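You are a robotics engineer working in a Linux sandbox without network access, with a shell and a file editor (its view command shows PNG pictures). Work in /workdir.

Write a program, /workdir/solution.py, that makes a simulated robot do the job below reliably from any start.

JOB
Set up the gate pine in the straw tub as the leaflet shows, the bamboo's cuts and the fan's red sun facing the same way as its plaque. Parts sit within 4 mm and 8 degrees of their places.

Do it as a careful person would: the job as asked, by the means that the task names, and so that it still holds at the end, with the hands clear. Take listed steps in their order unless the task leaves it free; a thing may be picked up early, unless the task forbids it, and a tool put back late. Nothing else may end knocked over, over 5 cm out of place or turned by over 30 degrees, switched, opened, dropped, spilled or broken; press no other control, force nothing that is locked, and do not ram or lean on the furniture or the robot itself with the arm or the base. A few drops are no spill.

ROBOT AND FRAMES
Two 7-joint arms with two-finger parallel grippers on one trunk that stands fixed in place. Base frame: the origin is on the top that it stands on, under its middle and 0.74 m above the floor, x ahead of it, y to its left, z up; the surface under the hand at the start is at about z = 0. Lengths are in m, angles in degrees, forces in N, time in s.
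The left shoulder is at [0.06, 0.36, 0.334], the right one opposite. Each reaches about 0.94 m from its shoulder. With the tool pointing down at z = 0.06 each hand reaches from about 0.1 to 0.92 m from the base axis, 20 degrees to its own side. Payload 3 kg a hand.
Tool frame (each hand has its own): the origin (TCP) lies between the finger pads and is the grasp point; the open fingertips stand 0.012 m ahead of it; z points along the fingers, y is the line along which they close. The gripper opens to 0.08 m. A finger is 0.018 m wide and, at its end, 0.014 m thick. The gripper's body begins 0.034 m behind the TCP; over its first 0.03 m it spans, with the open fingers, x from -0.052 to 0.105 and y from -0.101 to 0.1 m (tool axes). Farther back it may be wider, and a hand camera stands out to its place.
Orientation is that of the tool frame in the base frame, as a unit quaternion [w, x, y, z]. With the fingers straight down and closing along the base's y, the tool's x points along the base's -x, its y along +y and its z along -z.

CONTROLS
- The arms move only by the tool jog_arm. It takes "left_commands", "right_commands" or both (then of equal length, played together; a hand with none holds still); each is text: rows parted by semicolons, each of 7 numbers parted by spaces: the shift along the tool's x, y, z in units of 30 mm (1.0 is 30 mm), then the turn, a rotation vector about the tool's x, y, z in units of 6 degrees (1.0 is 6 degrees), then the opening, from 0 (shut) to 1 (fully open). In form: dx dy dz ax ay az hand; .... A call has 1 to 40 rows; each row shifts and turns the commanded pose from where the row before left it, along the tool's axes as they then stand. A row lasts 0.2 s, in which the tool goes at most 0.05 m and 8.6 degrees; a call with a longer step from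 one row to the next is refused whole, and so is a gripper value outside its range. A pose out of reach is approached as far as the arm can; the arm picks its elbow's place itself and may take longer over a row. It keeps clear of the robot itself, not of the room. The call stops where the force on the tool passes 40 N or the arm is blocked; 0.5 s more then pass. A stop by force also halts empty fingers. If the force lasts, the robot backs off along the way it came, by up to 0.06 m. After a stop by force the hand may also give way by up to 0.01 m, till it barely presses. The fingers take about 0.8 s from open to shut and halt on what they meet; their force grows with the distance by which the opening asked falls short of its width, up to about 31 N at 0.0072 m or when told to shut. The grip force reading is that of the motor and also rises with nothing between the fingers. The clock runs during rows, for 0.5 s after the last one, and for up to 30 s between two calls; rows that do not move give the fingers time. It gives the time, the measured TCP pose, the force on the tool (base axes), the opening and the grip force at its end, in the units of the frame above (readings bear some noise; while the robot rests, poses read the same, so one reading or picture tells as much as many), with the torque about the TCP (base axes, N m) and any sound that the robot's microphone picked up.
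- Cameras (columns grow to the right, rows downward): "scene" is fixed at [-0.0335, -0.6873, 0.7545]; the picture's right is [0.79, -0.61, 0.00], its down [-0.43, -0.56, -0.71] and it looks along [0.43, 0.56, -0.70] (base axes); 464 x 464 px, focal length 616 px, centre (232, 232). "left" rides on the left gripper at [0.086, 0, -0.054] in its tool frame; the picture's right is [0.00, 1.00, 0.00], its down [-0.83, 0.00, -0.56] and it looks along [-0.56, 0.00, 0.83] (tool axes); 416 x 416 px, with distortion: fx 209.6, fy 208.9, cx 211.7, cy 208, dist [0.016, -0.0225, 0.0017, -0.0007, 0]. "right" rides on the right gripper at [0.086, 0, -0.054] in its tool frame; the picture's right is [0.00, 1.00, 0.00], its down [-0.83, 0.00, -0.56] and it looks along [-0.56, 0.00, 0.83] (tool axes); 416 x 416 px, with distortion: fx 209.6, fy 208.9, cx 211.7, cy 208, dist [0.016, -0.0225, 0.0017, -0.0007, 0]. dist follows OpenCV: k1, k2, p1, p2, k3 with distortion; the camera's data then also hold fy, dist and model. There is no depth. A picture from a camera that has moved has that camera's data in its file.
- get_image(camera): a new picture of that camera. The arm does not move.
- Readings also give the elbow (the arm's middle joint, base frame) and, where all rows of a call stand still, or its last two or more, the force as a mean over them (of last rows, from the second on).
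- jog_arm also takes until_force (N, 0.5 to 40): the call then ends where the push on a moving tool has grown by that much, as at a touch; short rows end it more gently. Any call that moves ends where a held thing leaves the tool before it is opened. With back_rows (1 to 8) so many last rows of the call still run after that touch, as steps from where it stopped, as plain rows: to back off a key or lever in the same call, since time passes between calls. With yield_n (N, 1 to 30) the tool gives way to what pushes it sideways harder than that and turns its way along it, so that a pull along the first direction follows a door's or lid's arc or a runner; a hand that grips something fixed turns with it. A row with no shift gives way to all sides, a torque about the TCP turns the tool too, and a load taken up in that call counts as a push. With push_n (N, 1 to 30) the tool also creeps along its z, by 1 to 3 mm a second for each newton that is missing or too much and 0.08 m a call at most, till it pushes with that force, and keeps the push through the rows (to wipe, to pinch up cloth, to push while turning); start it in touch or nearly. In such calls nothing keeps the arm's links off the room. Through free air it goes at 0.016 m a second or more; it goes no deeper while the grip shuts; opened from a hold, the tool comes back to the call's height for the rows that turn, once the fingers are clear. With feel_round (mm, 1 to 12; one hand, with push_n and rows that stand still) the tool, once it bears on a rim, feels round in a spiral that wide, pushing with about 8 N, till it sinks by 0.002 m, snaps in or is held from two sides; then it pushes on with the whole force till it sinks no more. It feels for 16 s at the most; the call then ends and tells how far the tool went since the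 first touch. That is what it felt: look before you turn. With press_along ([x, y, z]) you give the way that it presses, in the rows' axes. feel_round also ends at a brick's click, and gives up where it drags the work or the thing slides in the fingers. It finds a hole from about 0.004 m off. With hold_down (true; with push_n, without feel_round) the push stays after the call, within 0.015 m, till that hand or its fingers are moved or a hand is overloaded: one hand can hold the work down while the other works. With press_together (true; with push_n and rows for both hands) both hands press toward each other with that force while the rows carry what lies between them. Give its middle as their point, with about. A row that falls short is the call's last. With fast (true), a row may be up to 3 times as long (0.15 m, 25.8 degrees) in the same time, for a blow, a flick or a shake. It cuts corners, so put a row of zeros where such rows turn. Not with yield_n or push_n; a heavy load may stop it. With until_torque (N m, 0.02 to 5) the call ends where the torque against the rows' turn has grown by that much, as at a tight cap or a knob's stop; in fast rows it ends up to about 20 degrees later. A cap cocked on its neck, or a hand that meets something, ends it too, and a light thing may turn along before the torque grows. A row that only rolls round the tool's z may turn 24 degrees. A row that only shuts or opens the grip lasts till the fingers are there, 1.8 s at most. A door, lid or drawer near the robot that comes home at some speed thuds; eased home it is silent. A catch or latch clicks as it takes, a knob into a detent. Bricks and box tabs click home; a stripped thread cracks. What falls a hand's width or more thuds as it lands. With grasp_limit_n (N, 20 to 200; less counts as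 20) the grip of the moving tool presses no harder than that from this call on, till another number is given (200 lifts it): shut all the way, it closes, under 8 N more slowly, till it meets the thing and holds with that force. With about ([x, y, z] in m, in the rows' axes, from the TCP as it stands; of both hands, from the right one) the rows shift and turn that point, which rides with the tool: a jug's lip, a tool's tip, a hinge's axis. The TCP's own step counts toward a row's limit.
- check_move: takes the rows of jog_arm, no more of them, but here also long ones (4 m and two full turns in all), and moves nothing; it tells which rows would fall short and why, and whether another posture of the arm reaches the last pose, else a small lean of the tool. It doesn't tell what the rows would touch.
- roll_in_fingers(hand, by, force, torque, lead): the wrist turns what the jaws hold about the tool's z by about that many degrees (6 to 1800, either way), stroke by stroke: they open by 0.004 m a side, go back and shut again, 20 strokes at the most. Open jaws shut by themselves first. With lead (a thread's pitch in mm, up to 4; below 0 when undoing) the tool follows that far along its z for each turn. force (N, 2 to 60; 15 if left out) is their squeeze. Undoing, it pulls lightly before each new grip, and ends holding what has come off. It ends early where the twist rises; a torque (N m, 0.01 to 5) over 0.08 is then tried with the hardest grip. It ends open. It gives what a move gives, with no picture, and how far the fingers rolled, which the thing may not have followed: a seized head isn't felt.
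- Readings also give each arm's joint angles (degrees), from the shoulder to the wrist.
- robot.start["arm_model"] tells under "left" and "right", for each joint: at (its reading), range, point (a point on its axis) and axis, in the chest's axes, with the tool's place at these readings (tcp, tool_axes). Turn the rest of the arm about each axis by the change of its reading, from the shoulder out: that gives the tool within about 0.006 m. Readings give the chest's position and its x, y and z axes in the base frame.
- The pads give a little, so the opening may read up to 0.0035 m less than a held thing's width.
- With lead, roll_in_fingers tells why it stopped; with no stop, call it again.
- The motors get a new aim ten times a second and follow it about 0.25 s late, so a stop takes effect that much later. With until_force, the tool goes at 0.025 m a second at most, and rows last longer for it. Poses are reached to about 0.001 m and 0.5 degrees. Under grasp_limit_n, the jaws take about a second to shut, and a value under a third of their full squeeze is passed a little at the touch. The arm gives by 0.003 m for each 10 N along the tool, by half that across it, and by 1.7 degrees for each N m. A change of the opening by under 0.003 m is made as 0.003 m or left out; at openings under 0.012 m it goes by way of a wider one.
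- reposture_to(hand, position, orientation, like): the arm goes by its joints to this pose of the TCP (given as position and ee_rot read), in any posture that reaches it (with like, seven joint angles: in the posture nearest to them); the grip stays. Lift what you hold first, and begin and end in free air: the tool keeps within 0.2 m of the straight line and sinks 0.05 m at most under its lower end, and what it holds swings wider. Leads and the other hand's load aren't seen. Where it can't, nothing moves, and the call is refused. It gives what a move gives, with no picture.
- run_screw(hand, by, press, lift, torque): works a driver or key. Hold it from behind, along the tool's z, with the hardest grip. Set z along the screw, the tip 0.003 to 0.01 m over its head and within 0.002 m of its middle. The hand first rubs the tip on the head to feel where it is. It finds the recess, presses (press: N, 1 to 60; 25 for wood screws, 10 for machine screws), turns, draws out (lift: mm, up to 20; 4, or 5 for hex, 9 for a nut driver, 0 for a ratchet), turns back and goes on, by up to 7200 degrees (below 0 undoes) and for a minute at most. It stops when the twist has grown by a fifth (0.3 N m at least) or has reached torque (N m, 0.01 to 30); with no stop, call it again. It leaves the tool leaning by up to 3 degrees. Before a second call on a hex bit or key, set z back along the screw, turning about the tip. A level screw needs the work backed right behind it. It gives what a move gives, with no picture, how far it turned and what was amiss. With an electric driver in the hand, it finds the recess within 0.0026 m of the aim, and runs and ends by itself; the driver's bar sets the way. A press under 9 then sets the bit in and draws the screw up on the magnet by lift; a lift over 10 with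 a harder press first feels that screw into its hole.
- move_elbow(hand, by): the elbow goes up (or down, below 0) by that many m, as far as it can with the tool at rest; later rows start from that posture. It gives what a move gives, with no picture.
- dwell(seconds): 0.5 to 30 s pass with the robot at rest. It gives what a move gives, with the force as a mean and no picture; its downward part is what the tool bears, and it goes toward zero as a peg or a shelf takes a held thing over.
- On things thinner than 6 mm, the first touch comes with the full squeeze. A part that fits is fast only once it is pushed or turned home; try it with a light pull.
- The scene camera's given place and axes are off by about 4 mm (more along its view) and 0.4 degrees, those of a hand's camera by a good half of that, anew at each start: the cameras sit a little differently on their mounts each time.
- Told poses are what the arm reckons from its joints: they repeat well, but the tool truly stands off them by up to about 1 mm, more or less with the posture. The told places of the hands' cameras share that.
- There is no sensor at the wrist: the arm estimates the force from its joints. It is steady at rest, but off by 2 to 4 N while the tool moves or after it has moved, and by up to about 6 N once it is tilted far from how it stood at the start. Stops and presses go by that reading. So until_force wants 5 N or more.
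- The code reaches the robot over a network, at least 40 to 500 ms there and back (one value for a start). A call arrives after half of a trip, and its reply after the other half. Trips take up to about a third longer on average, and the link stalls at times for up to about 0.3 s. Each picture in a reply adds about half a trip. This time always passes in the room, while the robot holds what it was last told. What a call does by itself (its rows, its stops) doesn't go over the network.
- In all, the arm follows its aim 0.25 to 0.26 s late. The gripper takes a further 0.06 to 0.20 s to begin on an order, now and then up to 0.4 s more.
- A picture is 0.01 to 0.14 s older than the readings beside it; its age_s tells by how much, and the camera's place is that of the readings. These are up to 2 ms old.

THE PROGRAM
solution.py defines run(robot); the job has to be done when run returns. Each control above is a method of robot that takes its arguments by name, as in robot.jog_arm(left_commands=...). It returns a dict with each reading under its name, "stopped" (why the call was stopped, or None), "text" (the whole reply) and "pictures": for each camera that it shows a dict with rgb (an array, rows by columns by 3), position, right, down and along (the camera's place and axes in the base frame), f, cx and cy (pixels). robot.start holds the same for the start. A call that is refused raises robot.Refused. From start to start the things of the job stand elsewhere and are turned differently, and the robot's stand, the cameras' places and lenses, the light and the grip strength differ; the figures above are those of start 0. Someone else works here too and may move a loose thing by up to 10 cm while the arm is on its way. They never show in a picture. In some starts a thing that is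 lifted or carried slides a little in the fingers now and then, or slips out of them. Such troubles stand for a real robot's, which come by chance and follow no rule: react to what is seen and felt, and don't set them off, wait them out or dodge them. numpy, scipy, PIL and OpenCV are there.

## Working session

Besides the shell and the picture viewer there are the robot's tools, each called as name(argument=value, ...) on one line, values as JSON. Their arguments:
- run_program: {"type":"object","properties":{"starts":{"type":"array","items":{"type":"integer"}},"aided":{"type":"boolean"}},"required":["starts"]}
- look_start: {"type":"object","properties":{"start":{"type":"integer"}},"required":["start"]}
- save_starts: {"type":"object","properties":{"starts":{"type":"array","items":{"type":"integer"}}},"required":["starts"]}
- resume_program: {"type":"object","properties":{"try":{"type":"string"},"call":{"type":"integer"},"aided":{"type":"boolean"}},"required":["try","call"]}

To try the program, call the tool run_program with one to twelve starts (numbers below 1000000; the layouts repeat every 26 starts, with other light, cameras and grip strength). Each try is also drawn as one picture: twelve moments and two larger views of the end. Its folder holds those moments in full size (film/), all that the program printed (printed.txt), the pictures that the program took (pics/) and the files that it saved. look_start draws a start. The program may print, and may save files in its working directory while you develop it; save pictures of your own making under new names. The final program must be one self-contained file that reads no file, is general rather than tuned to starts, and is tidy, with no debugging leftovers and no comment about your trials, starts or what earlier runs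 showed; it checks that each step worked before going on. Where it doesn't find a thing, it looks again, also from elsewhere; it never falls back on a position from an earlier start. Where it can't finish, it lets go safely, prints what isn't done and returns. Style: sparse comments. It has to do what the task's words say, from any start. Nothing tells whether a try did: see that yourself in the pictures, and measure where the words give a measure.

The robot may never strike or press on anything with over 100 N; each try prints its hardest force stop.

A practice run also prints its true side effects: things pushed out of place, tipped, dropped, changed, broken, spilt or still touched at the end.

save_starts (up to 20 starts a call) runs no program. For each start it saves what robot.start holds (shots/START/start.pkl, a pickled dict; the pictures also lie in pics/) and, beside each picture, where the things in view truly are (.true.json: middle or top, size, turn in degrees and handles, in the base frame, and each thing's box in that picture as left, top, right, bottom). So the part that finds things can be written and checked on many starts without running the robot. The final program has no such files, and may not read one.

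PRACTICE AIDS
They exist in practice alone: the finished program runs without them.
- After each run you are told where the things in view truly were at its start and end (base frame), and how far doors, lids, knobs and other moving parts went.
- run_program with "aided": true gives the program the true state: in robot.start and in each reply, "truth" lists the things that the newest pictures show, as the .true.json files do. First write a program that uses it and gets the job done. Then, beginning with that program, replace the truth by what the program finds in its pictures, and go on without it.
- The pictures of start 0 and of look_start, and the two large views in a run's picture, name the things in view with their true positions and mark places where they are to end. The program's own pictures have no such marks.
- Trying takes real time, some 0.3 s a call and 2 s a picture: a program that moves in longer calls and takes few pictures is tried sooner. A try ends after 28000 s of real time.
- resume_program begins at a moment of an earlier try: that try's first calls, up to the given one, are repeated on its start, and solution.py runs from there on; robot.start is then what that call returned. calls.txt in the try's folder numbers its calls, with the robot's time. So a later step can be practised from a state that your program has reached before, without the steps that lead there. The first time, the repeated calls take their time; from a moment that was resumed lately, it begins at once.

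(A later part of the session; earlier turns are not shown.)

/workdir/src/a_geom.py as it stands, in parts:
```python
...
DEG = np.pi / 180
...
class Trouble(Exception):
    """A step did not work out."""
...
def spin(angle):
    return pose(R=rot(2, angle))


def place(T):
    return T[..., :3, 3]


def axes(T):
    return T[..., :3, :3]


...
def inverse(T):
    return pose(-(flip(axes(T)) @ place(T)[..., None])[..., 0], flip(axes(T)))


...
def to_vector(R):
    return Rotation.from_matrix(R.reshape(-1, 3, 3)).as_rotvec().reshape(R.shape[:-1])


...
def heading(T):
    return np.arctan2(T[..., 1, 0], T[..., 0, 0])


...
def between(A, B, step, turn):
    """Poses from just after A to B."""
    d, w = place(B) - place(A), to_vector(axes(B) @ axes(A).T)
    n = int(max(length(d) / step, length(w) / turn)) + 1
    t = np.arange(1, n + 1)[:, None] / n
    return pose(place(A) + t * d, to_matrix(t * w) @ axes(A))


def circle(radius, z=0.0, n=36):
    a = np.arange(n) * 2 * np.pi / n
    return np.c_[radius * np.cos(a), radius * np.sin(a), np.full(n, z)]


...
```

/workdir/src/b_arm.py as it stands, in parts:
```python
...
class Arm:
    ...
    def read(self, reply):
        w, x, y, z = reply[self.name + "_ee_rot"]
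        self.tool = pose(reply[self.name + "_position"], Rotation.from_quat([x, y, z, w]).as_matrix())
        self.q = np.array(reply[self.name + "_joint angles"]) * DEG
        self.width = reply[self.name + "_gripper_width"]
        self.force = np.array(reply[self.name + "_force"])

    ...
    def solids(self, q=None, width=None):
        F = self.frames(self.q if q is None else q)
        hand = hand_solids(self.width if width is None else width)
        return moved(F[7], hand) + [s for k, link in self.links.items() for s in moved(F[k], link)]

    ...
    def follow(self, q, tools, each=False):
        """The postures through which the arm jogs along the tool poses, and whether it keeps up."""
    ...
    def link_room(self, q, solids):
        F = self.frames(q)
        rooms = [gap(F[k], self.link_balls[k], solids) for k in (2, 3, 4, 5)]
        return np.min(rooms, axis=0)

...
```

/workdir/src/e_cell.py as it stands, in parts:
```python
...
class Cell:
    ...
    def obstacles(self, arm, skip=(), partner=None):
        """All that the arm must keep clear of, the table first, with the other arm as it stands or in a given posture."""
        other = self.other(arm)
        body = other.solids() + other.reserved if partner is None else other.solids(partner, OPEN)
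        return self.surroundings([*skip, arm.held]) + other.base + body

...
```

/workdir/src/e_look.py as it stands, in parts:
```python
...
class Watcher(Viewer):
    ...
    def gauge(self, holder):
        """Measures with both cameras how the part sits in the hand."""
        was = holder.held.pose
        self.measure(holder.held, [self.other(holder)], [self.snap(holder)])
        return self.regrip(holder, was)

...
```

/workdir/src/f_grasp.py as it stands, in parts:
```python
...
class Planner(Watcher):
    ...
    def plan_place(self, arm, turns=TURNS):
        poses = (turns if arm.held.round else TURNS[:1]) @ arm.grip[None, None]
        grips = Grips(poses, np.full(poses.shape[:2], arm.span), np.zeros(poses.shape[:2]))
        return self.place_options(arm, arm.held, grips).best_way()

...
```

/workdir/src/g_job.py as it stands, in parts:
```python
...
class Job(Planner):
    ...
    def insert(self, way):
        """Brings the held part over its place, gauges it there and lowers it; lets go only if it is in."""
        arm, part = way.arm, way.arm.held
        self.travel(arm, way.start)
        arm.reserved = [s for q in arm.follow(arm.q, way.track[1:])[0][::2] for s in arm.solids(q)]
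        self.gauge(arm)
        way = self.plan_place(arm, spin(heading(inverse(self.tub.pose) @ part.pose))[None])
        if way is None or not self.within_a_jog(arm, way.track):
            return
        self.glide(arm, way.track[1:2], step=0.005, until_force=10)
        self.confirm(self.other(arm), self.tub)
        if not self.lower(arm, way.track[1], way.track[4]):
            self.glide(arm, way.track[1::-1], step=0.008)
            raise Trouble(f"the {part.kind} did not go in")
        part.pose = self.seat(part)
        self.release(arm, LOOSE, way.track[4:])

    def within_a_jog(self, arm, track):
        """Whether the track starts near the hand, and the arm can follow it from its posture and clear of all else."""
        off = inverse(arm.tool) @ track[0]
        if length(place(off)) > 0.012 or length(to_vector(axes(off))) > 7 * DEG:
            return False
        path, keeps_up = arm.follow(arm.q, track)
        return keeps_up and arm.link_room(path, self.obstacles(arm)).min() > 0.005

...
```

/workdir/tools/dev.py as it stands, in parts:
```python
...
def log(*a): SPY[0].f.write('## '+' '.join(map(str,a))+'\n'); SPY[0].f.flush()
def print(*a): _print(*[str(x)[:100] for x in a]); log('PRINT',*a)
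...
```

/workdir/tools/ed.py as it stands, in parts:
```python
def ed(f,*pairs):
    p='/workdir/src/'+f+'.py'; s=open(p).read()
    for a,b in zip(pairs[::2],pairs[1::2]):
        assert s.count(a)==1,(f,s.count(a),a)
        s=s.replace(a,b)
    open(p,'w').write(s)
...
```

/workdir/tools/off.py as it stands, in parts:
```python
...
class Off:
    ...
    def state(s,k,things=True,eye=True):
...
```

```bash
cd /workdir && cat tools/dev.py tools/off.py tools/mk.sh; grep "^##" runs/023_start115/spy.txt | cut -c4-160 | sed -n 1,90p
```

```text
# ================================================================ dev only
import pickle, time
LOG=[]; _print=print
class Spy:
    def __init__(s,r): s.r=r; s.start=r.start; s.Refused=r.Refused; s.f=open('spy.txt','w'); s.n=0; s.now=None; s.truth=merge_truth([],r.start.get('truth')); s.t=0
    def __getattr__(s,name):
        def call(**k):
            short={a:(v if not isinstance(v,str) or len(v)<60 else '%d rows'%(v.count(';')+1)) for a,v in k.items() if a not in('position','orientation')}
            if 'like' in short: short['like']=np.round(short['like']).astype(int).tolist()
            try: r=getattr(s.r,name)(**k)
            except s.Refused as e: s.f.write(f'- {name} {short} REFUSED {e}\n'); raise
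            s.n+=1; h=k.get('hand') or ('left' if 'left_commands' in k else 'right')
            if name=='get_image':
                s.pic=r['pictures'][k['camera']]; s.now=r.get('truth'); more='shot %d'%len(LOG)
                for t in s.now or []:
                    o=[x for x in s.truth if x['name']==t['name']]
                    if o and t['name'] in NAMES and NAMES[t['name']]!=STATE['part'] and min(length(np.array(x['centre'])-t['centre']) for x in o)>.004 and (t['name']!='pine sprig' or len(o)>1):
                        s.f.write(f"## MOVED {t['name']} {o[0]['centre']} {o[0]['yaw']} -> {t['centre']} {t['yaw']} {t['tilt']}\n")
                s.truth=merge_truth(s.truth,s.now)
            else:
                s.t=r['time_s']; more=f"t={r['time_s']} p={r[h+'_position']} q={np.round(r[h+'_joint angles']).astype(int).tolist()} w={r[h+'_gripper_width']} F={r[h+'_force']} {r.get('sound') or ''} {(r['stopped'] or '')[:110]}"
                more+=' '.join(str(v)[:120] for a,v in r.items() if 'out of reach' in a or 'sound' in a or 'heard' in a)
            s.f.write(f'{s.n} {name} {short} {more}\n'+('## FEEL '+str(r['stopped'])[28:90]+'\n' if 'feel_round' in k else '')); s.f.flush(); return r
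        return call
SPY=[]; STATE={'part':None,'tag':[]}
def log(*a): SPY[0].f.write('## '+' '.join(map(str,a))+'\n'); SPY[0].f.flush()
def print(*a): _print(*[str(x)[:100] for x in a]); log('PRINT',*a)
def err(t,truth=None):
    e=err_vs(t,truth or SPY[0].now or []) if t.pose is not None else None
    return '?' if e is None else f"e{e[0].round(1).tolist()} t{e[1]:.1f} y{e[2]:.1f}"+(' !!!' if length(e[0])>5 or abs(e[1])>4 or abs(e[2])>4 and t.pose[2,2]>.9 else '')
def wrap_method(name,after=None,before=None):
    f=getattr(Job,name)
    def g(self,*a,**k):
        if before: before(self,*a,**k)
        STATE['tag'].append(name); t=time.process_time()
        try: r=f(self,*a,**k)
        finally: STATE['tag'].pop()
        STATE['cpu']=time.process_time()-t
        if after: after(self,r,*a,**k)
        return r
    setattr(Job,name,g)
def _pre_snap(c,arm): STATE['things']=[(t.kind,t.pose,t.lost,[a.name for a in c.arms if a.held is t],t.hole) for t in c.things]
def _snap(c,shot,arm):
    shot.k=len(LOG); pic=dict(SPY[0].pic); pic['rgb']=cv2.imencode('.png',pic['rgb'])[1]
    LOG.append(dict(tag='/'.join(STATE['tag']),part=STATE['part'],arm=arm.name,pic=pic,truth=list(SPY[0].truth),now=SPY[0].now,tool={a.name:a.tool for a in c.arms},q={a.name:a.q for a in c.arms},width={a.name:a.width for a in c.arms},eye={a.name:a.eye for a in c.arms},things=STATE['things']))
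    for t in shot.news: log('NEWS',t.kind,err(t))
wrap_method('snap',_snap,_pre_snap)
_adjust=adjust
def adjust(*a,**k):
    STATE['doubt']=r=_adjust(*a,**k); return r
def _fit(c,r,part,shots):
    d=np.sqrt(np.diag(STATE['doubt'][0]))
    log('fit',part.kind,[s.k for s in shots],'ok' if r else 'NO','q',[round(float(quality(part,[s])),2) for s in shots],'sd',(d[:3]*1000).round(2).tolist(),round(d[5]/DEG,1),err(part),'tub',err(c.tub) if len(STATE['doubt'])>1 else '')
wrap_method('fit',_fit)
wrap_method('find',lambda c,r,t,shots: log('find',t.kind,'LOST' if t.lost else 'q%.2f'%quality(t,shots),place(t.pose).round(3) if t.kind=='corner' and not t.lost else err(t,SPY[0].truth)))
wrap_method('sort_poles',lambda c,r,shots: log('poles',[err(c.the(k),SPY[0].truth) for k in POLES]))
wrap_method('calibrate',lambda c,r: log('calibrated',err(c.tub),[(place(a.eye)*1000).round(1).tolist() for a in c.arms]))
def _way(w): return w and f"{w.arm.name} price {w.price:.1f} at {np.round(place(w.grip)*1000).tolist()} lean {np.arccos(np.clip(-w.grip[2,2],-1,1))/DEG:.0f} w{w.width*1000:.0f}"
wrap_method('plan_pick',lambda c,r,p: log('plan_pick',p.kind,p.hole,_way(r[0]),'total %.1f'%r[1],'cpu %.0f'%STATE['cpu']))
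wrap_method('plan_place',lambda c,r,a,*t: log('plan_place',_way(r),'again' if t else ''))
wrap_method('plan_handover',lambda c,r,a: log('plan_handover',_way(r[1]),'cpu %.0f'%STATE['cpu']))
wrap_method('plan_nudge',lambda c,r,p,sh: log('plan_nudge','short %.1f'%(sh*1000),r and (r.arm.name,round(r.price,1)),((place(p.pose)-place(c.seat(p)))*1000).round(1)))
wrap_method('gauge',lambda c,r,a: log('gauge %.1f'%(r*1000)))
wrap_method('slippage',lambda c,r,a: log('slippage %.1f'%(r*1000),err(a.held)))
wrap_method('misfit',lambda c,r,p: r<5 and log('misfit',p.kind,'%.2f'%r,(place(inverse(c.seat(p))@p.pose)*1000).round(1),round(heading(inverse(c.seat(p))@p.pose)/DEG,1)))
def _install(c,p,*a): STATE['part']=p.kind; log('=====',p.kind,p.hole,'t=%.0f'%SPY[0].t)
wrap_method('install',None,_install)
wrap_method('within_a_jog',lambda c,r,a,t: r or log('NOJOG'))
for _n in('locate','confirm','insert','hand_over','nudge','put_down','fetch','overview','survey','carry_on'): wrap_method(_n,None,(lambda n:lambda c,*a:n in('insert','hand_over','nudge','put_down','overview') and log(n))(_n))
_run=run
def run(robot):
    SPY[:]=[Spy(robot)]; t=time.time()
    try: _run(SPY[0])
    finally:
        log('END real %.0f cpu %.0f pics %d'%(time.time()-t,time.process_time(),len(LOG))); pickle.dump(dict(log=LOG,start=robot.start),open('data.pkl','wb'))
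# exec it: offline replay helpers for runs logged by dev.py
exec(open('/workdir/tools/lib.py').read())
for _f in('e_cell','e_look','f_grasp','g_job'): exec(compile(open(f'/workdir/src/{_f}.py').read(),_f,'exec'))
class Off:
    def __init__(s,run):
        s.dir=glob.glob(f'/workdir/runs/*{run}')[-1]; s.d=load(s.dir+'/data.pkl'); s.start=s.d['start']; s.log=s.d['log']; s.job=Job(s)
        for a in s.job.arms: a.gain=grey_gain(next(e for e in s.log if e['arm']==a.name)['pic']['rgb'])
    def state(s,k,things=True,eye=True):
        e=s.log[k]; j=s.job
        for a in j.arms:
            a.q,a.tool,a.width=e['q'][a.name],e['tool'][a.name],e['width'][a.name]
            if eye: a.eye=e['eye'][a.name]
            if things: a.held=None
        if things:
            for t,x in zip(j.things,e['things']):
                t.pose,t.lost=x[1],x[2]; t.hole=x[4] if len(x)>4 else None
                for a in j.arms:
                    if a.name in x[3]: a.held,a.grip,a.span=t,inverse(t.pose)@a.tool,a.width+PADS
            if not j.tub.lost: j.unseen=[]
        return j
    def shot(s,k):
        e=s.log[k]; j=s.state(k,False,False); a=j.left if e['arm']=='left' else j.right
        sh=Shot(e['pic'],a,j.body+j.left.solids()+j.right.solids(),j.things); sh.k=k; sh.e=e; sh.news=[]; return sh
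def true_of(kind,truth): return [true_pose(x)[1] for x in truth if NAMES.get(x['name'])==kind]
#!/bin/bash
# mk.sh        -> solution.py with dev logging;  mk.sh final -> clean;  mk.sh FILE -> dev plus FILE
cd /workdir; cat src/a_geom.py src/b_arm.py src/c_things.py src/d_vision.py src/e_cell.py src/e_look.py src/f_grasp.py src/g_job.py > solution.py
[ "$1" = final ] || cat tools/truth.py tools/dev.py $1 >> solution.py
python3 -c "import ast;ast.parse(open('/workdir/solution.py').read())"
overview
find tub q0.85 e[-0.7, 0.2, -0.5] t0.0 y-0.1
find leaflet q0.94 e[-0.0, 0.2, -0.5] t0.0 y-0.2
find corner q0.73 [0.791 0.686 0.   ]
find sprig stand q0.76 e[0.7, 0.4, -0.0] t0.0 y-0.3
find pole stand q0.60 e[0.1, -0.6, -0.0] t0.0 y0.3
find pot q0.51 e[-1.8, -5.5, 0.0] t0.0 y0.0 !!!
find twine q0.62 e[-2.9, 5.8, -0.0] t0.0 y0.0 !!!
find tall pole q0.65 e[1.0, -2.5, 1.0] t0.5 y0.3
find medium pole q0.69 e[1.9, -3.8, -0.4] t1.9 y-0.3
find short pole q0.60 e[0.3, -0.9, 0.3] t0.8 y2.1
find ring q0.68 e[0.4, -0.0, 2.1] t3.3 y0.0
find pine q0.85 e[-0.0, -1.4, 0.1] t0.1 y0.0
find pine q0.70 e[0.7, -1.1, 0.2] t0.2 y0.0
find berry q0.86 e[2.0, -0.4, 0.2] t0.3 y0.0
find cabbage q0.67 e[-0.3, -1.2, 1.0] t-1.0 y0.0
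find fan q0.45 e[0.1, -0.9, 0.7] t0.9 y179.6 !!!
calibrated e[-0.8, -0.4, -0.5] t0.0 y-0.2 [[0.2, -2.7, -8.1], [2.8, -0.4, -1.2]]
poles ['e[-0.6, -1.0, 1.7] t0.4 y-5.2 !!!', 'e[0.5, 0.2, -0.4] t0.2 y-2.3', 'e[-0.8, -0.8, 1.8] t0.8 y-0.3']
===== tall pole tall pole t=117
fit tall pole [16, 17] ok q [0.73, 0.51] sd [0.83, 0.85, 0.45] 0.5 e[-0.8, 0.1, 1.4] t0.8 y0.4 tub 
plan_pick tall pole tall pole left price 0.4 at [-1.0, 4.0, 186.0] lean 64 w28 total 0.9 cpu 2
plan_place left price 0.5 at [-1.0, 3.0, 185.0] lean 64 w29 
insert
fit tall pole [21, 22, 20] ok q [0.75, 0.74, 0.47] sd [0.42, 0.43, 0.24] 0.6 e[-0.7, -0.8, 1.2] t-0.0 y0.2 tub e[-1.1, -0.6, -0.5] t0.0 y-0.1
gauge 2.5
plan_place left price 0.5 at [-1.0, 3.0, 186.0] lean 65 w29 again
slippage 0.0 e[-0.4, -0.6, 1.4] t0.2 y0.0
fit tall pole [26, 27] ok q [0.73, 0.75] sd [0.54, 0.59, 0.24] 0.4 e[1.0, -1.0, 1.4] t0.2 y-0.6 tub e[0.7, -0.7, -0.5] t0.0 y-0.2
misfit tall pole 0.05 [-0.   0.5  0.9] -0.4
plan_pick medium pole medium pole left price 1.7 at [0.0, 0.0, 150.0] lean 50 w28 total 2.7 cpu 2
plan_pick short pole short pole left price 1.1 at [3.0, -3.0, 93.0] lean 77 w28 total 5.1 cpu 4
plan_pick short pole short pole left price 0.6 at [-1.0, 3.0, 72.0] lean 64 w28 total 4.4 cpu 3
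plan_pick medium pole medium pole left price 1.0 at [0.0, 0.0, 150.0] lean 50 w28 total 3.1 cpu 2
===== short pole short pole t=202
fit short pole [28, 29] ok q [0.74, 0.64] sd [0.71, 0.68, 0.46] 0.7 e[-0.5, 0.7, 0.4] t0.9 y0.5 tub 
plan_pick short pole short pole left price 0.6 at [-1.0, 3.0, 72.0] lean 64 w28 total 4.4 cpu 3
plan_place None 
plan_handover right price 0.8 at [1.0, -3.0, 116.0] lean 64 w28 cpu 2
hand_over
fit short pole [33, 34, 32] ok q [0.7, 0.71, 0.79] sd [0.41, 0.43, 0.35] 0.6 e[-0.6, -1.0, 0.2] t0.6 y-0.8 tub e[-0.2, -1.5, -0.5] t0.0 y-0.2
gauge 3.5
slippage 0.0 e[-0.7, -0.1, 0.2] t0.6 y-0.8
plan_place right price 0.8 at [2.0, -3.0, 116.0] lean 64 w28 
insert
fit short pole [39, 40, 38] ok q [0.59, 0.85, 0.34] sd [0.41, 0.44, 0.27] 1.0 e[-1.4, -1.6, 0.7] t-0.8 y1.5 tub e[-1.2, -1.1, -0.5] t0.0 y-0.2
gauge 2.8
plan_place right price 0.8 at [0.0, -2.0, 118.0] lean 64 w28 again
NOJOG
plan_place right price 0.8 at [0.0, -2.0, 118.0] lean 64 w28 
insert
fit short pole [43, 44, 42] ok q [0.62, 0.8, 0.34] sd [0.45, 0.45, 0.27] 0.9 e[-0.2, -2.6, 0.2] t1.0 y0.2 tub e[-0.7, -1.4, -0.5] t0.0 y-0.2
gauge 2.7
plan_place right price 0.9 at [-1.0, -3.0, 118.0] lean 64 w28 again
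NOJOG
plan_place right price 0.9 at [-1.0, -3.0, 118.0] lean 64 w28 
insert
fit short pole [47, 48, 46] ok q [0.62, 0.79, 0.33] sd [0.45, 0.44, 0.27] 0.8 e[0.1, -2.0, -0.0] t-1.0 y0.3 tub e[-0.9, -1.2, -0.5] t0.0 y-0.2
gauge 0.5
plan_place right price 1.0 at [-1.0, -3.0, 118.0] lean 64 w28 again
NOJOG
plan_place right price 1.0 at [-1.0, -3.0, 118.0] lean 64 w28 
insert
fit short pole [51, 52, 50] ok q [0.63, 0.78, 0.33] sd [0.45, 0.44, 0.27] 0.8 e[-0.3, -1.8, 0.7] t-1.0 y0.0 tub e[-0.8, -1.2, -0.5] t0.0 y-0.2
gauge 0.5
plan_place right price 1.0 at [-0.0, -2.0, 118.0] lean 64 w28 again
NOJOG
plan_place right price 1.0 at [-0.0, -2.0, 118.0] lean 64 w28 
insert
fit short pole [55, 56, 54] ok q [0.62, 0.83, 0.33] sd [0.46, 0.45, 0.27] 0.8 e[-0.4, -1.6, -0.1] t-0.8 y0.0 tub e[-0.9, -1.2, -0.5] t0.0 y-0.2
gauge 0.5
plan_place right price 1.1 at [-0.0, -2.0, 118.0] lean 64 w28 again
NOJOG
plan_place right price 1.1 at [-0.0, -2.0, 118.0] lean 64 w28 
insert
fit short pole [59, 60, 58] ok q [0.66, 0.79, 0.35] sd [0.45, 0.44, 0.27] 0.8 e[-0.5, -2.7, 0.6] t-0.6 y0.2 tub e[-0.8, -1.2, -0.5] t0.0 y-0.2
gauge 0.3
plan_place right price 1.0 at [-1.0, -3.0, 118.0] lean 64 w28 again
NOJOG
plan_place right price 1.0 at [-1.0, -3.0, 118.0] lean 64 w28 
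insert
fit short pole [63, 64, 62] ok q [0.66, 0.78, 0.34] sd [0.45, 0.44, 0.27] 0.8 e[-0.6, -2.2, 0.6] t-0.7 y-0.1 tub e[-0.8, -1.4, -0.5] t0.0 y-0.2
gauge 0.3
plan_place right price 1.1 at [-1.0, -3.0, 118.0] lean 64 w28 again
NOJOG
plan_place right price 1.1 at [-1.0, -3.0, 118.0] lean 64 w28 
insert
fit short pole [67, 68, 66] ok q [0.65, 0.78, 0.33] sd [0.45, 0.44, 0.28] 0.8 e[-0.1, -2.6, 0.0] t-0.8 y-0.2 tub e[-0.8, -1.3, -0.5] t0.0 y-0.2
gauge 0.3
plan_place right price 1.1 at [-1.0, -3.0, 118.0] lean 64 w28 again
```

```bash
cd /workdir && cat > /tmp/t1.py <<'E'
exec(open('/workdir/tools/off.py').read())
for run,k in (('023_start115',44),('023_start115',48),('023_start116',-6),('023_start117',-6),('023_start114',-6),('023_start112',-6),('023_start113',-6),('023_start132',-6)):
    o=Off(run); k=k%len(o.log); j=o.state(k)
    arm=next((a for a in j.arms if a.held),None)
    if arm is None: print(run,'none held',o.log[k]['tag']); continue
    part=arm.held
    way=j.plan_place(arm, spin(heading(inverse(j.tub.pose) @ part.pose))[None])
    off=inverse(arm.tool)@way.track[0]
    path,ok=arm.follow(arm.q,way.track)
    print(run,k,o.log[k]['tag'],part.kind,'off',(place(off)*1000).round(1),(to_vector(axes(off))/DEG).round(1),ok,arm.follow(arm.q,way.track,each=True)[1],arm.link_room(path,j.obstacles(arm)).round(3))
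E
python3 /tmp/t1.py
```

```text
023_start115 44 install/carry_on/insert/gauge short pole off [0.2 0.1 0. ] [ 0.2 -0.1  0.3] False [ True False  True  True  True  True  True False] [0.05 0.05 0.05 0.05 0.05 0.05 0.05 0.05]
023_start115 48 install/carry_on/insert/gauge short pole off [-0.5  0.6 -0.2] [0.1 0.1 0. ] False [ True False  True  True  True  True  True False] [0.05 0.05 0.05 0.05 0.05 0.05 0.05 0.05]
023_start116 119 install/carry_on/insert/gauge short pole off [ 0.5 -0.   0. ] [-0.2 -0.1  0. ] False [ True False  True  True  True  True  True  True] [0.05 0.05 0.05 0.05 0.05 0.05 0.05 0.05]
023_start117 122 install/carry_on/insert/gauge short pole off [ 0.4  0.1 -0. ] [ 0.1  0.2 -0.1] False [ True False  True  True  True  True  True  True] [0.05 0.05 0.05 0.05 0.05 0.05 0.05 0.05]
023_start114 112 install/carry_on/insert/gauge tall pole off [-0.2  0.5  0.1] [ 0. -0. -0.] False [ True False  True  True  True  True  True  True] [0.05 0.05 0.05 0.05 0.05 0.05 0.05 0.05]
023_start112 147 install/carry_on/insert/gauge ring off [-0.2 -0.4  0.1] [-0.2 -0.  -0.1] False [ True  True False False False  True  True  True] [0.05  0.05  0.05  0.05  0.044 0.049 0.05  0.05 ]
023_start113 164 install/carry_on/insert/gauge ring off [-0.7 -0.3 -0.3] [ 0.3 -0.  -0.2] False [ True  True  True False False  True  True  True] [0.05  0.05  0.05  0.05  0.05  0.048 0.048 0.05 ]
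023_start132 149 install/carry_on/insert/gauge ring off [-0.1  0.6 -0.6] [ 0.1 -0.  -0.1] False [ True  True False False False  True  True  True] [0.05  0.05  0.046 0.04  0.034 0.039 0.037 0.046]
```

```bash
cd /workdir && cat tools/ed.py && cat > /tmp/e.py <<'E'
exec(open('/workdir/tools/ed.py').read())
ed('a_geom','''def circle(''','''def along_track(tools):
    return np.vstack([between(A, B, 0.025, 8 * DEG) for A, B in zip(tools, tools[1:])])


def circle(''')
ed('g_job','''arm.follow(arm.q, way.track[1:])[0][::2] for s in arm.solids(q)]
        self.gauge(arm)
''','''arm.follow(arm.q, along_track(way.track))[0][1::3] for s in arm.solids(q)]
        change = self.gauge(arm)
''','''        if way is None or not self.within_a_jog(arm, way.track):
            return
''','''        if way is None or not self.within_a_jog(arm, way.track):
            if change < 0.004:
                raise Trouble(f"the {arm.name} arm has no way down with the {part.kind}")
            return
''','''arm.follow(arm.q, track)
''','''arm.follow(arm.q, along_track([arm.tool, *track]))
''')
E
python3 /tmp/e.py && tools/mk.sh && grep "^##" runs/023_start134/spy.txt | cut -c4-160 | sed -n 18,200p | uniq | head -70;  grep "^##" runs/023_start112/spy.txt | cut -c4-160 | sed -n '/===== ring/,$p' | head -40
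```

```text
def ed(f,*pairs):
    p='/workdir/src/'+f+'.py'; s=open(p).read()
    for a,b in zip(pairs[::2],pairs[1::2]):
        assert s.count(a)==1,(f,s.count(a),a)
        s=s.replace(a,b)
    open(p,'w').write(s)
def between_ed(f,a,b,new):
    p='/workdir/src/'+f+'.py'; s=open(p).read(); i=s.index(a); k=s.index(b,i+1)
    open(p,'w').write(s[:i]+new+s[k:])
calibrated e[0.8, 0.6, -0.5] t0.0 y-0.1 [[-0.5, -0.9, -1.2], [0.7, -1.8, 3.1]]
poles ['e[2.3, 1.0, 1.5] t0.6 y-2.2', 'e[2.5, 1.0, 1.5] t0.5 y3.6', 'e[2.8, 1.6, 2.0] t0.8 y2.7']
===== tall pole tall pole t=134
fit tall pole [16, 17] ok q [0.55, 0.6] sd [0.59, 0.84, 0.39] 0.6 e[2.5, 1.1, 1.7] t0.2 y0.6 tub 
plan_pick tall pole tall pole left price 0.4 at [-1.0, 4.0, 186.0] lean 64 w28 total 0.9 cpu 1
plan_place left price 0.5 at [-0.0, 3.0, 186.0] lean 64 w28 
insert
fit tall pole [21, 22, 20] ok q [0.75, 0.67, 0.47] sd [0.42, 0.42, 0.25] 0.6 e[1.1, 1.4, 1.2] t0.4 y0.0 tub e[1.4, 0.9, -0.5] t0.0 y-0.1
gauge 2.3
plan_place left price 0.5 at [0.0, 5.0, 186.0] lean 64 w28 again
slippage 0.0 e[0.3, 1.4, 1.4] t0.1 y0.0
fit tall pole [26, 27] ok q [0.74, 0.68] sd [0.5, 0.64, 0.22] 0.5 e[-0.1, 1.2, 1.9] t0.2 y0.0 tub e[-0.1, 1.7, -0.5] t0.0 y-0.2
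misfit tall pole 0.16 [1.4 0.7 1.4] -0.8
plan_pick medium pole medium pole right price 1.1 at [0.0, 0.0, 150.0] lean 38 w28 total 2.6 cpu 2
plan_pick short pole short pole left price 1.8 at [3.0, -3.0, 115.0] lean 77 w28 total 6.1 cpu 3
plan_pick short pole short pole left price 0.5 at [-2.0, 3.0, 72.0] lean 64 w28 total 4.4 cpu 3
plan_pick medium pole medium pole right price 1.0 at [0.0, 0.0, 169.0] lean 25 w28 total 4.0 cpu 3
===== short pole short pole t=248
fit short pole [28, 29] ok q [0.67, 0.57] sd [0.82, 0.71, 0.45] 0.6 e[-0.5, 0.0, 1.0] t0.4 y0.6 tub 
plan_pick short pole short pole left price 0.6 at [-2.0, 3.0, 72.0] lean 64 w28 total 4.5 cpu 2
plan_place None 
plan_handover right price 1.2 at [2.0, -3.0, 116.0] lean 64 w28 cpu 1
hand_over
fit short pole [33, 34, 32] ok q [0.73, 0.8, 0.79] sd [0.39, 0.39, 0.33] 0.5 e[-0.1, 0.8, 1.1] t0.1 y-0.0 tub e[1.7, 0.2, -0.5] t0.0 y0.0
gauge 2.2
slippage 0.0 e[-0.3, 0.6, 1.1] t0.1 y-0.0
plan_place right price 1.2 at [1.0, -3.0, 116.0] lean 64 w28 
insert
fit short pole [39, 40, 38] ok q [0.57, 0.82, 0.45] sd [0.45, 0.45, 0.25] 1.0 e[-0.1, 0.2, 0.5] t0.6 y-0.3 tub e[0.2, 0.6, -0.5] t0.0 y-0.1
gauge 3.3
plan_place right price 1.3 at [2.0, -2.0, 115.0] lean 64 w28 again
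NOJOG
plan_place right price 1.3 at [2.0, -2.0, 115.0] lean 64 w28 
insert
fit short pole [43, 44, 42] ok q [0.58, 0.75, 0.44] sd [0.43, 0.43, 0.24] 1.0 e[-0.7, 0.1, 1.1] t-0.6 y-2.5 tub e[0.1, 0.7, -0.5] t0.0 y-0.1
gauge 1.1
plan_place right price 0.9 at [2.0, -1.0, 115.0] lean 64 w28 again
NOJOG
plan_place right price 0.9 at [2.0, -1.0, 115.0] lean 64 w28 
insert
fit short pole [47, 48, 46] NO q [0.55, 0.8, 0.48] sd [0.43, 0.41, 0.26] 1.5 e[-2.1, -0.2, 1.2] t1.0 y-5.2 !!! tub e[-0.1, 0.5, -0.5] t0.0 y-0.2
fit short pole [47, 48, 49, 46] ok q [0.58, 0.8, 0.85, 0.38] sd [0.36, 0.36, 0.21] 1.0 e[-1.0, 1.0, 1.2] t0.2 y-0.7 tub e[-0.3, 0.6, -0.5] t0.0 y-0.2
gauge 1.4
plan_place right price 1.2 at [2.0, -1.0, 115.0] lean 64 w28 again
NOJOG
plan_place right price 1.2 at [2.0, -1.0, 115.0] lean 64 w28 
insert
fit short pole [52, 53, 51] ok q [0.58, 0.71, 0.45] sd [0.44, 0.43, 0.24] 1.0 e[-0.9, 0.2, 1.3] t-0.6 y-1.2 tub e[-0.0, 0.8, -0.5] t0.0 y-0.1
gauge 1.2
plan_place right price 1.3 at [2.0, -1.0, 115.0] lean 64 w28 again
NOJOG
plan_place right price 1.3 at [2.0, -1.0, 115.0] lean 64 w28 
insert
fit short pole [56, 57, 55] ok q [0.68, 0.78, 0.44] sd [0.47, 0.46, 0.29] 0.9 e[-0.3, 0.1, 0.2] t1.0 y-0.2 tub e[0.5, 1.1, -0.5] t0.0 y0.0
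gauge 2.7
plan_place right price 1.2 at [2.0, -1.0, 116.0] lean 64 w28 again
NOJOG
plan_place right price 1.2 at [2.0, -1.0, 116.0] lean 64 w28 
insert
fit short pole [60, 61, 59] ok q [0.56, 0.79, 0.46] sd [0.42, 0.42, 0.24] 0.8 e[0.2, 0.8, 1.3] t0.2 y-1.5 tub e[0.2, 1.0, -0.5] t0.0 y-0.1
gauge 3.0
plan_place right price 1.2 at [2.0, -1.0, 115.0] lean 64 w28 again
NOJOG
plan_place right price 1.2 at [2.0, -1.0, 115.0] lean 64 w28 
insert
fit short pole [64, 65, 63] ok q [0.58, 0.76, 0.45] sd [0.44, 0.43, 0.24] 1.1 e[-0.1, 0.1, 0.7] t-0.8 y-2.7 tub e[0.3, 0.7, -0.5] t0.0 y-0.1
gauge 0.5
plan_place right price 1.3 at [2.0, -1.0, 115.0] lean 64 w28 again
NOJOG
plan_place right price 1.3 at [2.0, -1.0, 115.0] lean 64 w28 
===== ring ring t=477
fit ring [58, 59] ok q [0.9, 0.89] sd [0.4, 0.4, 0.45] 0.0 e[-0.9, -0.8, -0.3] t0.3 y0.0 tub 
plan_pick ring ring right price 1.7 at [-22.0, 39.0, 8.0] lean 0 w12 total 9.2 cpu 3
PRINT the right arm did not get through: out of reach
fit ring [60, 61] ok q [0.9, 0.88] sd [0.43, 0.42, 0.51] 0.0 e[0.1, 0.6, 0.9] t1.8 y0.0 tub 
plan_pick ring ring right price 1.9 at [-22.0, 39.0, 8.0] lean 0 w12 total 9.4 cpu 2
PRINT the right arm did not get through: out of reach
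fit ring [62, 63] ok q [0.91, 0.89] sd [0.4, 0.4, 0.45] 0.0 e[-0.9, -0.8, -0.2] t0.4 y0.0 tub 
plan_pick ring ring right price 1.7 at [8.0, 44.0, 8.0] lean 0 w12 total 9.1 cpu 2
plan_place None 
plan_handover left price 4.5 at [49.0, 0.0, 0.0] lean 90 w12 cpu 1
hand_over
fit ring [67, 68, 66] ok q [0.88, 0.82, 0.81] sd [0.32, 0.34, 0.36] 0.0 e[0.8, -2.4, 0.4] t0.6 y0.0 tub e[1.2, -2.0, -0.5] t0.0 y-0.5
gauge 3.1
slippage 0.0 e[-0.2, -2.5, 0.4] t0.6 y0.0
plan_place left price 4.0 at [-46.0, 17.0, -1.0] lean 90 w15 
insert
fit ring [73, 74, 72] ok q [0.75, 0.76, 0.67] sd [0.38, 0.35, 0.31] 0.0 e[-0.2, -1.0, -0.7] t2.6 y0.0 tub e[0.4, -0.6, -0.5] t0.0 y-0.7
gauge 5.6
plan_place left price 5.3 at [-44.0, 16.0, -0.0] lean 92 w15 again
NOJOG
plan_place left price 5.2 at [-44.0, 16.0, -0.0] lean 92 w15 
insert
fit ring [77, 78, 76] ok q [0.8, 0.83, 0.65] sd [0.39, 0.36, 0.32] 0.0 e[-0.3, -0.9, 0.6] t-0.2 y0.0 tub e[1.0, -0.5, -0.5] t0.0 y-0.4
gauge 2.3
plan_place None again
plan_place left price 7.5 at [36.0, 31.0, -1.0] lean 91 w15 
plan_handover right price 3.5 at [-24.0, 42.0, 0.0] lean 90 w12 cpu 1
hand_over
fit ring [81, 82, 80] ok q [0.86, 0.83, 0.6] sd [0.39, 0.38, 0.36] 0.0 e[-0.6, -1.6, -0.5] t0.4 y0.0 tub e[1.3, -2.0, -0.5] t0.0 y-0.3
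gauge 2.8
slippage 0.0 e[-0.7, -1.6, -0.5] t0.4 y0.0
plan_place right price 4.6 at [-43.0, 24.0, 1.0] lean 90 w15 
insert
fit ring [87, 88, 86] ok q [0.83, 0.85, 0.68] sd [0.38, 0.38, 0.31] 0.0 e[0.3, -1.0, -0.1] t-0.0 y0.0 tub e[1.0, -0.4, -0.5] t0.0 y-0.1
gauge 1.6
plan_place right price 5.2 at [-43.0, 24.0, -0.0] lean 91 w15 again
NOJOG
plan_place right price 3.6 at [37.0, 32.0, -0.0] lean 91 w15 
insert
```

```bash
cd /workdir && grep -n -B7 -A2 "out of reach" runs/023_start112/spy.txt | cut -c1-260; grep -n -i "force\|stop" runs/023_start113/spy.txt | grep -v "until_force': [0-9]*} t=[0-9.]* p=[^F]*F=\[[^]]*\] *$" | cut -c1-330 | head
```

```text
298-## fit ring [58, 59] ok q [0.9, 0.89] sd [0.4, 0.4, 0.45] 0.0 e[-0.9, -0.8, -0.3] t0.3 y0.0 tub 
299-## plan_pick ring ring right price 1.7 at [-22.0, 39.0, 8.0] lean 0 w12 total 9.2 cpu 3
300-235 jog_arm {'right_commands': '2 rows'} t=498.0 p=[0.2015, 0.2334, 0.0851] q=[28, 43, 45, 117, -15, 28, -155] w=0.0256 F=[-1.0, -1.8, 0.4]  
301-236 jog_arm {'right_commands': '0.1776 0.1438 -0.2345 0.0141 -0.0119 -0.0001 0.3250'} t=498.8 p=[0.21, 0.2332, 0.0905] q=[27, 43, 46, 117, -15, 29, -156] w=0.0256 F=[-1.9, -0.1, 1.6]  
302-237 reposture_to {'hand': 'right', 'like': [31, 40, 43, 116, -26, 35, -56]} t=501.9 p=[0.2129, 0.2236, 0.0883] q=[31, 40, 43, 116, -26, 35, -56] w=0.0256 F=[0.6, 0.7, 0.9]  
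303-238 reposture_to {'hand': 'right', 'like': [35, 37, 40, 115, -37, 41, 43]} t=505.0 p=[0.225, 0.216, 0.0926] q=[35, 37, 40, 115, -37, 40, 44] w=0.0256 F=[-1.1, -0.8, 2.2]  
304-239 jog_arm {'right_commands': '2 rows'} t=505.9 p=[0.2251, 0.2368, 0.0817] q=[38, 41, 38, 110, -37, 42, 44] w=0.0256 F=[0.5, -0.8, 1.4]  row 2 (row 2: the arm would meet the robot's body; short by 0.007 m and 0.0 degrees)
305:## PRINT the right arm did not get through: out of reach
306-240 jog_arm {'right_commands': '2 rows'} t=506.9 p=[0.2438, 0.2369, 0.0905] q=[37, 41, 38, 109, -36, 43, 42] w=0.0256 F=[-1.5, 0.4, 1.9]  
307-241 reposture_to {'hand': 'right', 'like': [20, -10, 17, 124, 5, 57, 12]} t=509.4 p=[0.482, -0.0361, 0.3892] q=[18, -10, 18, 124, 5, 57, 11] w=0.0256 F=[-2.1, 2.0, 1.3]  
--
321-253 reposture_to {'hand': 'left', 'like': [0, -55, 0, 125, 0, 100, 0]} t=528.0 p=[0.3032, 0.3603, 0.6029] q=[0, -55, 0, 125, 0, 100, 0] w=0.0796 F=[-2.2, -0.4, 1.0]  
322-254 jog_arm {'right_commands': '2 rows'} t=529.6 p=[0.3035, -0.36, 0.6031] q=[0, -55, 0, 125, 0, 100, 0] w=0.026 F=[-1.4, 0.1, 2.0]  
323-255 reposture_to {'hand': 'right', 'like': [18, -11, 18, 124, 5, 57, 11]} t=531.8 p=[0.4826, -0.0357, 0.3892] q=[18, -10, 18, 124, 5, 57, 12] w=0.026 F=[-0.8, -0.4, 2.1]  
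324-256 reposture_to {'hand': 'right', 'like': [37, 41, 38, 109, -36, 43, 42]} t=534.0 p=[0.2443, 0.2364, 0.0903] q=[38, 40, 36, 109, -35, 42, 41] w=0.026 F=[0.7, -0.3, 1.3]  
325-257 reposture_to {'hand': 'right', 'like': [37, 37, 37, 113, -36, 41, -48]} t=536.8 p=[0.2343, 0.2231, 0.0954] q=[37, 37, 38, 113, -36, 41, -48] w=0.026 F=[-1.4, 1.0, 1.1]  
326-258 reposture_to {'hand': 'right', 'like': [38, 34, 37, 117, -35, 39, -137]} t=539.7 p=[0.2247, 0.2077, 0.0989] q=[36, 34, 38, 117, -36, 39, -136] w=0.026 F=[0.0, -0.1, 2.5]  
327-259 jog_arm {'right_commands': '3 rows'} t=540.8 p=[0.2246, 0.2359, 0.0854] q=[40, 39, 36, 111, -37, 41, -136] w=0.026 F=[0.2, -0.2, 1.4]  row 3 (row 3: the arm would meet the robot's body; short by 0.009 m and 0.0 degrees)
328:## PRINT the right arm did not get through: out of reach
329-260 jog_arm {'right_commands': '2 rows'} t=541.8 p=[0.2417, 0.2355, 0.094] q=[38, 39, 37, 110, -36, 42, -138] w=0.026 F=[0.9, 0.6, 1.1]  
330-261 reposture_to {'hand': 'right', 'like': [19, -8, 18, 117, -18, 71, -69]} t=544.2 p=[0.5006, -0.0859, 0.4071] q=[20, -8, 17, 118, -18, 71, -69] w=0.026 F=[-0.7, 1.6, 0.5]  
133:99 jog_arm {'left_commands': '14 rows', 'until_force': 8} t=230.7 p=[0.3641, 0.1778, 0.252] q=[38, 14, -13, 119, 11, 110, 4] w=0.026 F=[0.0, 1.8, -0.6]  stopped in row 14 (left hand): the force on the tool changed by as much as was asked; the commanded pose now l
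282:211 jog_arm {'left_commands': '14 rows', 'until_force': 8} t=441.3 p=[0.3308, 0.1958, 0.1801] q=[18, -22, 10, 166, -158, 2, -195] w=0.0274 F=[-1.4, -0.6, -0.6]  stopped in row 14 (left hand): the force on the tool changed by as much as was asked; the commanded pose now l
344:261 jog_arm {'left_commands': '14 rows', 'until_force': 8} t=542.0 p=[0.3268, 0.1604, 0.1237] q=[-6, 39, 66, 141, -66, 105, -2] w=0.0272 F=[0.0, -0.6, -1.6]  stopped in row 14 (left hand): the force on the tool changed by as much as was asked; the commanded pose now l
854:624 jog_arm {'right_commands': '40 rows', 'until_force': 7} t=1117.1 p=[0.3682, 0.1342, 0.1668] q=[-23, 66, 66, 125, 60, 40, -58] w=0.0133 F=[-0.8, -3.7, -1.9]  stopped in row 31 (right hand): the force on the tool passed its limit at 40 N (the readings are from after th
```

run_program(starts=[118,119,120,121], aided=true)

```text
start 118: the program ran to its end; ended at 1235 s after 544 calls; force stops 0; side effects: none; picture: runs/024_start118/film.png
truly, at the start (base frame, m): straw tub middle [0.38, 0.1, 0.038], turned 95.0 degrees; tall bamboo pole middle [0.369, 0.333, 0.125], turned -71.0 degrees; medium bamboo pole middle [0.353, 0.28, 0.108], turned -146.0 degrees; short bamboo pole middle [0.384, 0.385, 0.09], turned -86.0 degrees; straw rope ring middle [0.187, 0.252, 0.007], turned -35.0 degrees; pine sprig middle [0.153, 0.037, 0.019], turned 74.0 degrees; pine sprig middle [0.432, -0.332, 0.019], turned -91.0 degrees; berry sprig middle [0.106, -0.199, 0.018], turned -13.0 degrees; ornamental cabbage middle [0.403, -0.086, 0.014], turned 174.0 degrees; gold fan middle [0.36, -0.22, 0.069], turned -115.0 degrees; pole stand middle [0.369, 0.333, 0.02], turned -106.0 degrees; clay flower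 pot middle [0.66, 0.63, 0.07], turned -90.0 degrees; leaflet middle [0.648, 0.079, 0.133], turned -94.0 degrees; twine ball middle [0.66, -0.41, 0.035], turned -90.0 degrees; sprig stand middle [0.32, -0.15, 0.021], turned -90.0 degrees
truly, at the end (base frame, m): straw tub middle [0.38, 0.1, 0.038], turned 95.0 degrees; tall bamboo pole middle [0.355, 0.097, 0.147], turned 95.0 degrees; medium bamboo pole middle [0.389, 0.083, 0.13], turned 94.0 degrees; short bamboo pole middle [0.387, 0.117, 0.112], turned 93.0 degrees; straw rope ring middle [0.376, 0.1, 0.082], turned -151.0 degrees; pine sprig middle [0.348, 0.163, 0.108], turned -22.0 degrees; pine sprig middle [0.36, 0.03, 0.108], turned -130.0 degrees; berry sprig middle [0.106, -0.199, 0.018], turned -13.0 degrees; ornamental cabbage middle [0.403, -0.086, 0.014], turned 174.0 degrees; gold fan middle [0.412, 0.16, 0.093], turned 95.0 degrees
no grip for the cabbage
no grip for the cabbage
no grip for the cabbage
no grip for the cabbage
no grip for the cabbage
no grip for the cabbage
no grip for the cabbage
Not done: cabbage, berry

start 119: the program ran to its end; ended at 1476 s after 720 calls; force stops 0; side effects: none; picture: runs/024_start119/film.png
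truly, at the start (base frame, m): straw tub middle [0.386, 0.111, 0.038], turned 6.0 degrees; tall bamboo pole middle [0.403, 0.354, 0.125], turned -65.0 degrees; medium bamboo pole middle [0.394, 0.3, 0.108], turned -140.0 degrees; short bamboo pole middle [0.412, 0.409, 0.09], turned -80.0 degrees; straw rope ring middle [0.132, 0.2, 0.007], turned -95.0 degrees; pine sprig middle [0.153, 0.063, 0.019], turned 66.0 degrees; pine sprig middle [0.143, -0.169, 0.018], turned -157.0 degrees; berry sprig middle [0.143, -0.082, 0.017], turned 96.0 degrees; ornamental cabbage middle [0.515, -0.059, 0.014], turned -38.0 degrees; gold fan middle [0.36, -0.22, 0.069], turned -115.0 degrees; leaflet middle [0.621, 0.232, 0.133], turned -86.0 degrees; pole stand middle [0.403, 0.354, 0.02], turned -100.0 degrees; clay flower pot middle [0.66, 0.63, 0.07], turned -90.0 degrees; sprig stand middle [0.32, -0.15, 0.021], turned -90.0 degrees
truly, at the end (base frame, m): straw tub middle [0.386, 0.111, 0.038], turned 6.0 degrees; tall bamboo pole middle [0.383, 0.135, 0.147], turned 6.0 degrees; medium bamboo pole middle [0.371, 0.101, 0.13], turned 5.0 degrees; short bamboo pole middle [0.404, 0.104, 0.112], turned 6.0 degrees; straw rope ring middle [0.385, 0.113, 0.082], turned 92.0 degrees; pine sprig middle [0.449, 0.145, 0.108], turned -28.0 degrees; pine sprig middle [0.318, 0.132, 0.108], turned 173.0 degrees; berry sprig middle [0.333, 0.069, 0.091], turned 153.0 degrees; ornamental cabbage middle [0.393, 0.045, 0.078], turned 162.0 degrees; gold fan middle [0.447, 0.08, 0.093], turned 6.0 degrees
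The gate pine is set up.

start 120: the program ran to its end; ended at 1163 s after 551 calls; force stops 0; side effects: none; picture: runs/024_start120/film.png
truly, at the start (base frame, m): straw tub middle [0.347, -0.11, 0.038], turned -90.0 degrees; tall bamboo pole middle [0.433, 0.12, 0.125], turned -33.0 degrees; medium bamboo pole middle [0.454, 0.069, 0.108], turned -108.0 degrees; short bamboo pole middle [0.412, 0.171, 0.09], turned -48.0 degrees; straw rope ring middle [0.168, 0.153, 0.007], turned -102.0 degrees; pine sprig middle [0.176, -0.015, 0.019], turned 111.0 degrees; pine sprig middle [0.476, -0.087, 0.019], turned 1.0 degrees; berry sprig middle [0.208, -0.406, 0.018], turned -29.0 degrees; ornamental cabbage middle [0.196, -0.261, 0.014], turned -119.0 degrees; gold fan middle [0.463, -0.38, 0.069], turned -90.0 degrees; sprig stand middle [0.398, -0.333, 0.021], turned -65.0 degrees; leaflet middle [0.662, -0.021, 0.133], turned -84.0 degrees; pole stand middle [0.433, 0.12, 0.02], turned -68.0 degrees; twine ball middle [0.66, -0.61, 0.035], turned -90.0 degrees; clay flower pot middle [0.66, 0.43, 0.07], turned -90.0 degrees
truly, at the end (base frame, m): straw tub middle [0.255, -0.129, 0.038], turned -89.0 degrees; tall bamboo pole middle [0.279, -0.128, 0.147], turned -89.0 degrees; medium bamboo pole middle [0.247, -0.113, 0.13], turned -89.0 degrees; short bamboo pole middle [0.247, -0.146, 0.112], turned -89.0 degrees; straw rope ring middle [0.257, -0.129, 0.082], turned 115.0 degrees; pine sprig middle [0.282, -0.061, 0.108], turned -13.0 degrees; pine sprig middle [0.283, -0.195, 0.108], turned -99.0 degrees; berry sprig middle [0.208, -0.406, 0.018], turned -29.0 degrees; ornamental cabbage middle [0.196, -0.261, 0.014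], turned -119.0 degrees; gold fan middle [0.463, -0.38, 0.069], turned -90.0 degrees
no grip for the fan
no grip for the fan
no grip for the fan
no grip for the fan
no grip for the fan
no grip for the fan
no grip for the fan
Not done: fan, cabbage, berry

start 121: the program ran to its end; ended at 1990 s after 869 calls; force stops 0; side effects: none; picture: runs/024_start121/film.png
truly, at the start (base frame, m): straw tub middle [0.381, -0.023, 0.038], turned 5.0 degrees; tall bamboo pole middle [0.316, 0.198, 0.125], turned -44.0 degrees; medium bamboo pole middle [0.327, 0.144, 0.108], turned -119.0 degrees; short bamboo pole middle [0.305, 0.252, 0.09], turned -59.0 degrees; straw rope ring middle [0.162, 0.162, 0.007], turned 116.0 degrees; pine sprig middle [0.147, -0.018, 0.019], turned 114.0 degrees; pine sprig middle [0.15, -0.098, 0.019], turned -30.0 degrees; berry sprig middle [0.246, -0.113, 0.018], turned -61.0 degrees; ornamental cabbage middle [0.421, -0.26, 0.015], turned 72.0 degrees; gold fan middle [0.321, -0.325, 0.069], turned -113.0 degrees; leaflet middle [0.604, -0.011, 0.133], turned -91.0 degrees; clay flower pot middle [0.61, 0.53, 0.07], turned -90.0 degrees; pole stand middle [0.316, 0.198, 0.02], turned -79.0 degrees; twine ball middle [0.61, -0.51, 0.035], turned -90.0 degrees; sprig stand middle [0.279, -0.256, 0.021], turned -88.0 degrees
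truly, at the end (base frame, m): straw tub middle [0.381, -0.023, 0.038], turned 5.0 degrees; tall bamboo pole middle [0.379, 0.003, 0.147], turned 4.0 degrees; medium bamboo pole middle [0.365, -0.032, 0.13], turned 7.0 degrees; short bamboo pole middle [0.398, -0.03, 0.112], turned 5.0 degrees; straw rope ring middle [0.381, -0.02, 0.082], turned -24.0 degrees; pine sprig middle [0.315, -0.004, 0.108], turned 50.0 degrees; pine sprig middle [0.445, 0.009, 0.108], turned -8.0 degrees; berry sprig middle [0.327, -0.065, 0.091], turned -53.0 degrees; ornamental cabbage middle [0.387, -0.089, 0.078], turned 21.0 degrees; gold fan middle [0.442, -0.055, 0.093], turned 5.0 degrees
the ring slipped out of the right hand
no clear way for the right arm
the left arm did not get through: out of reach
the right arm has no way down with the berry
the right arm has no way down with the berry
The gate pine is set up.
```

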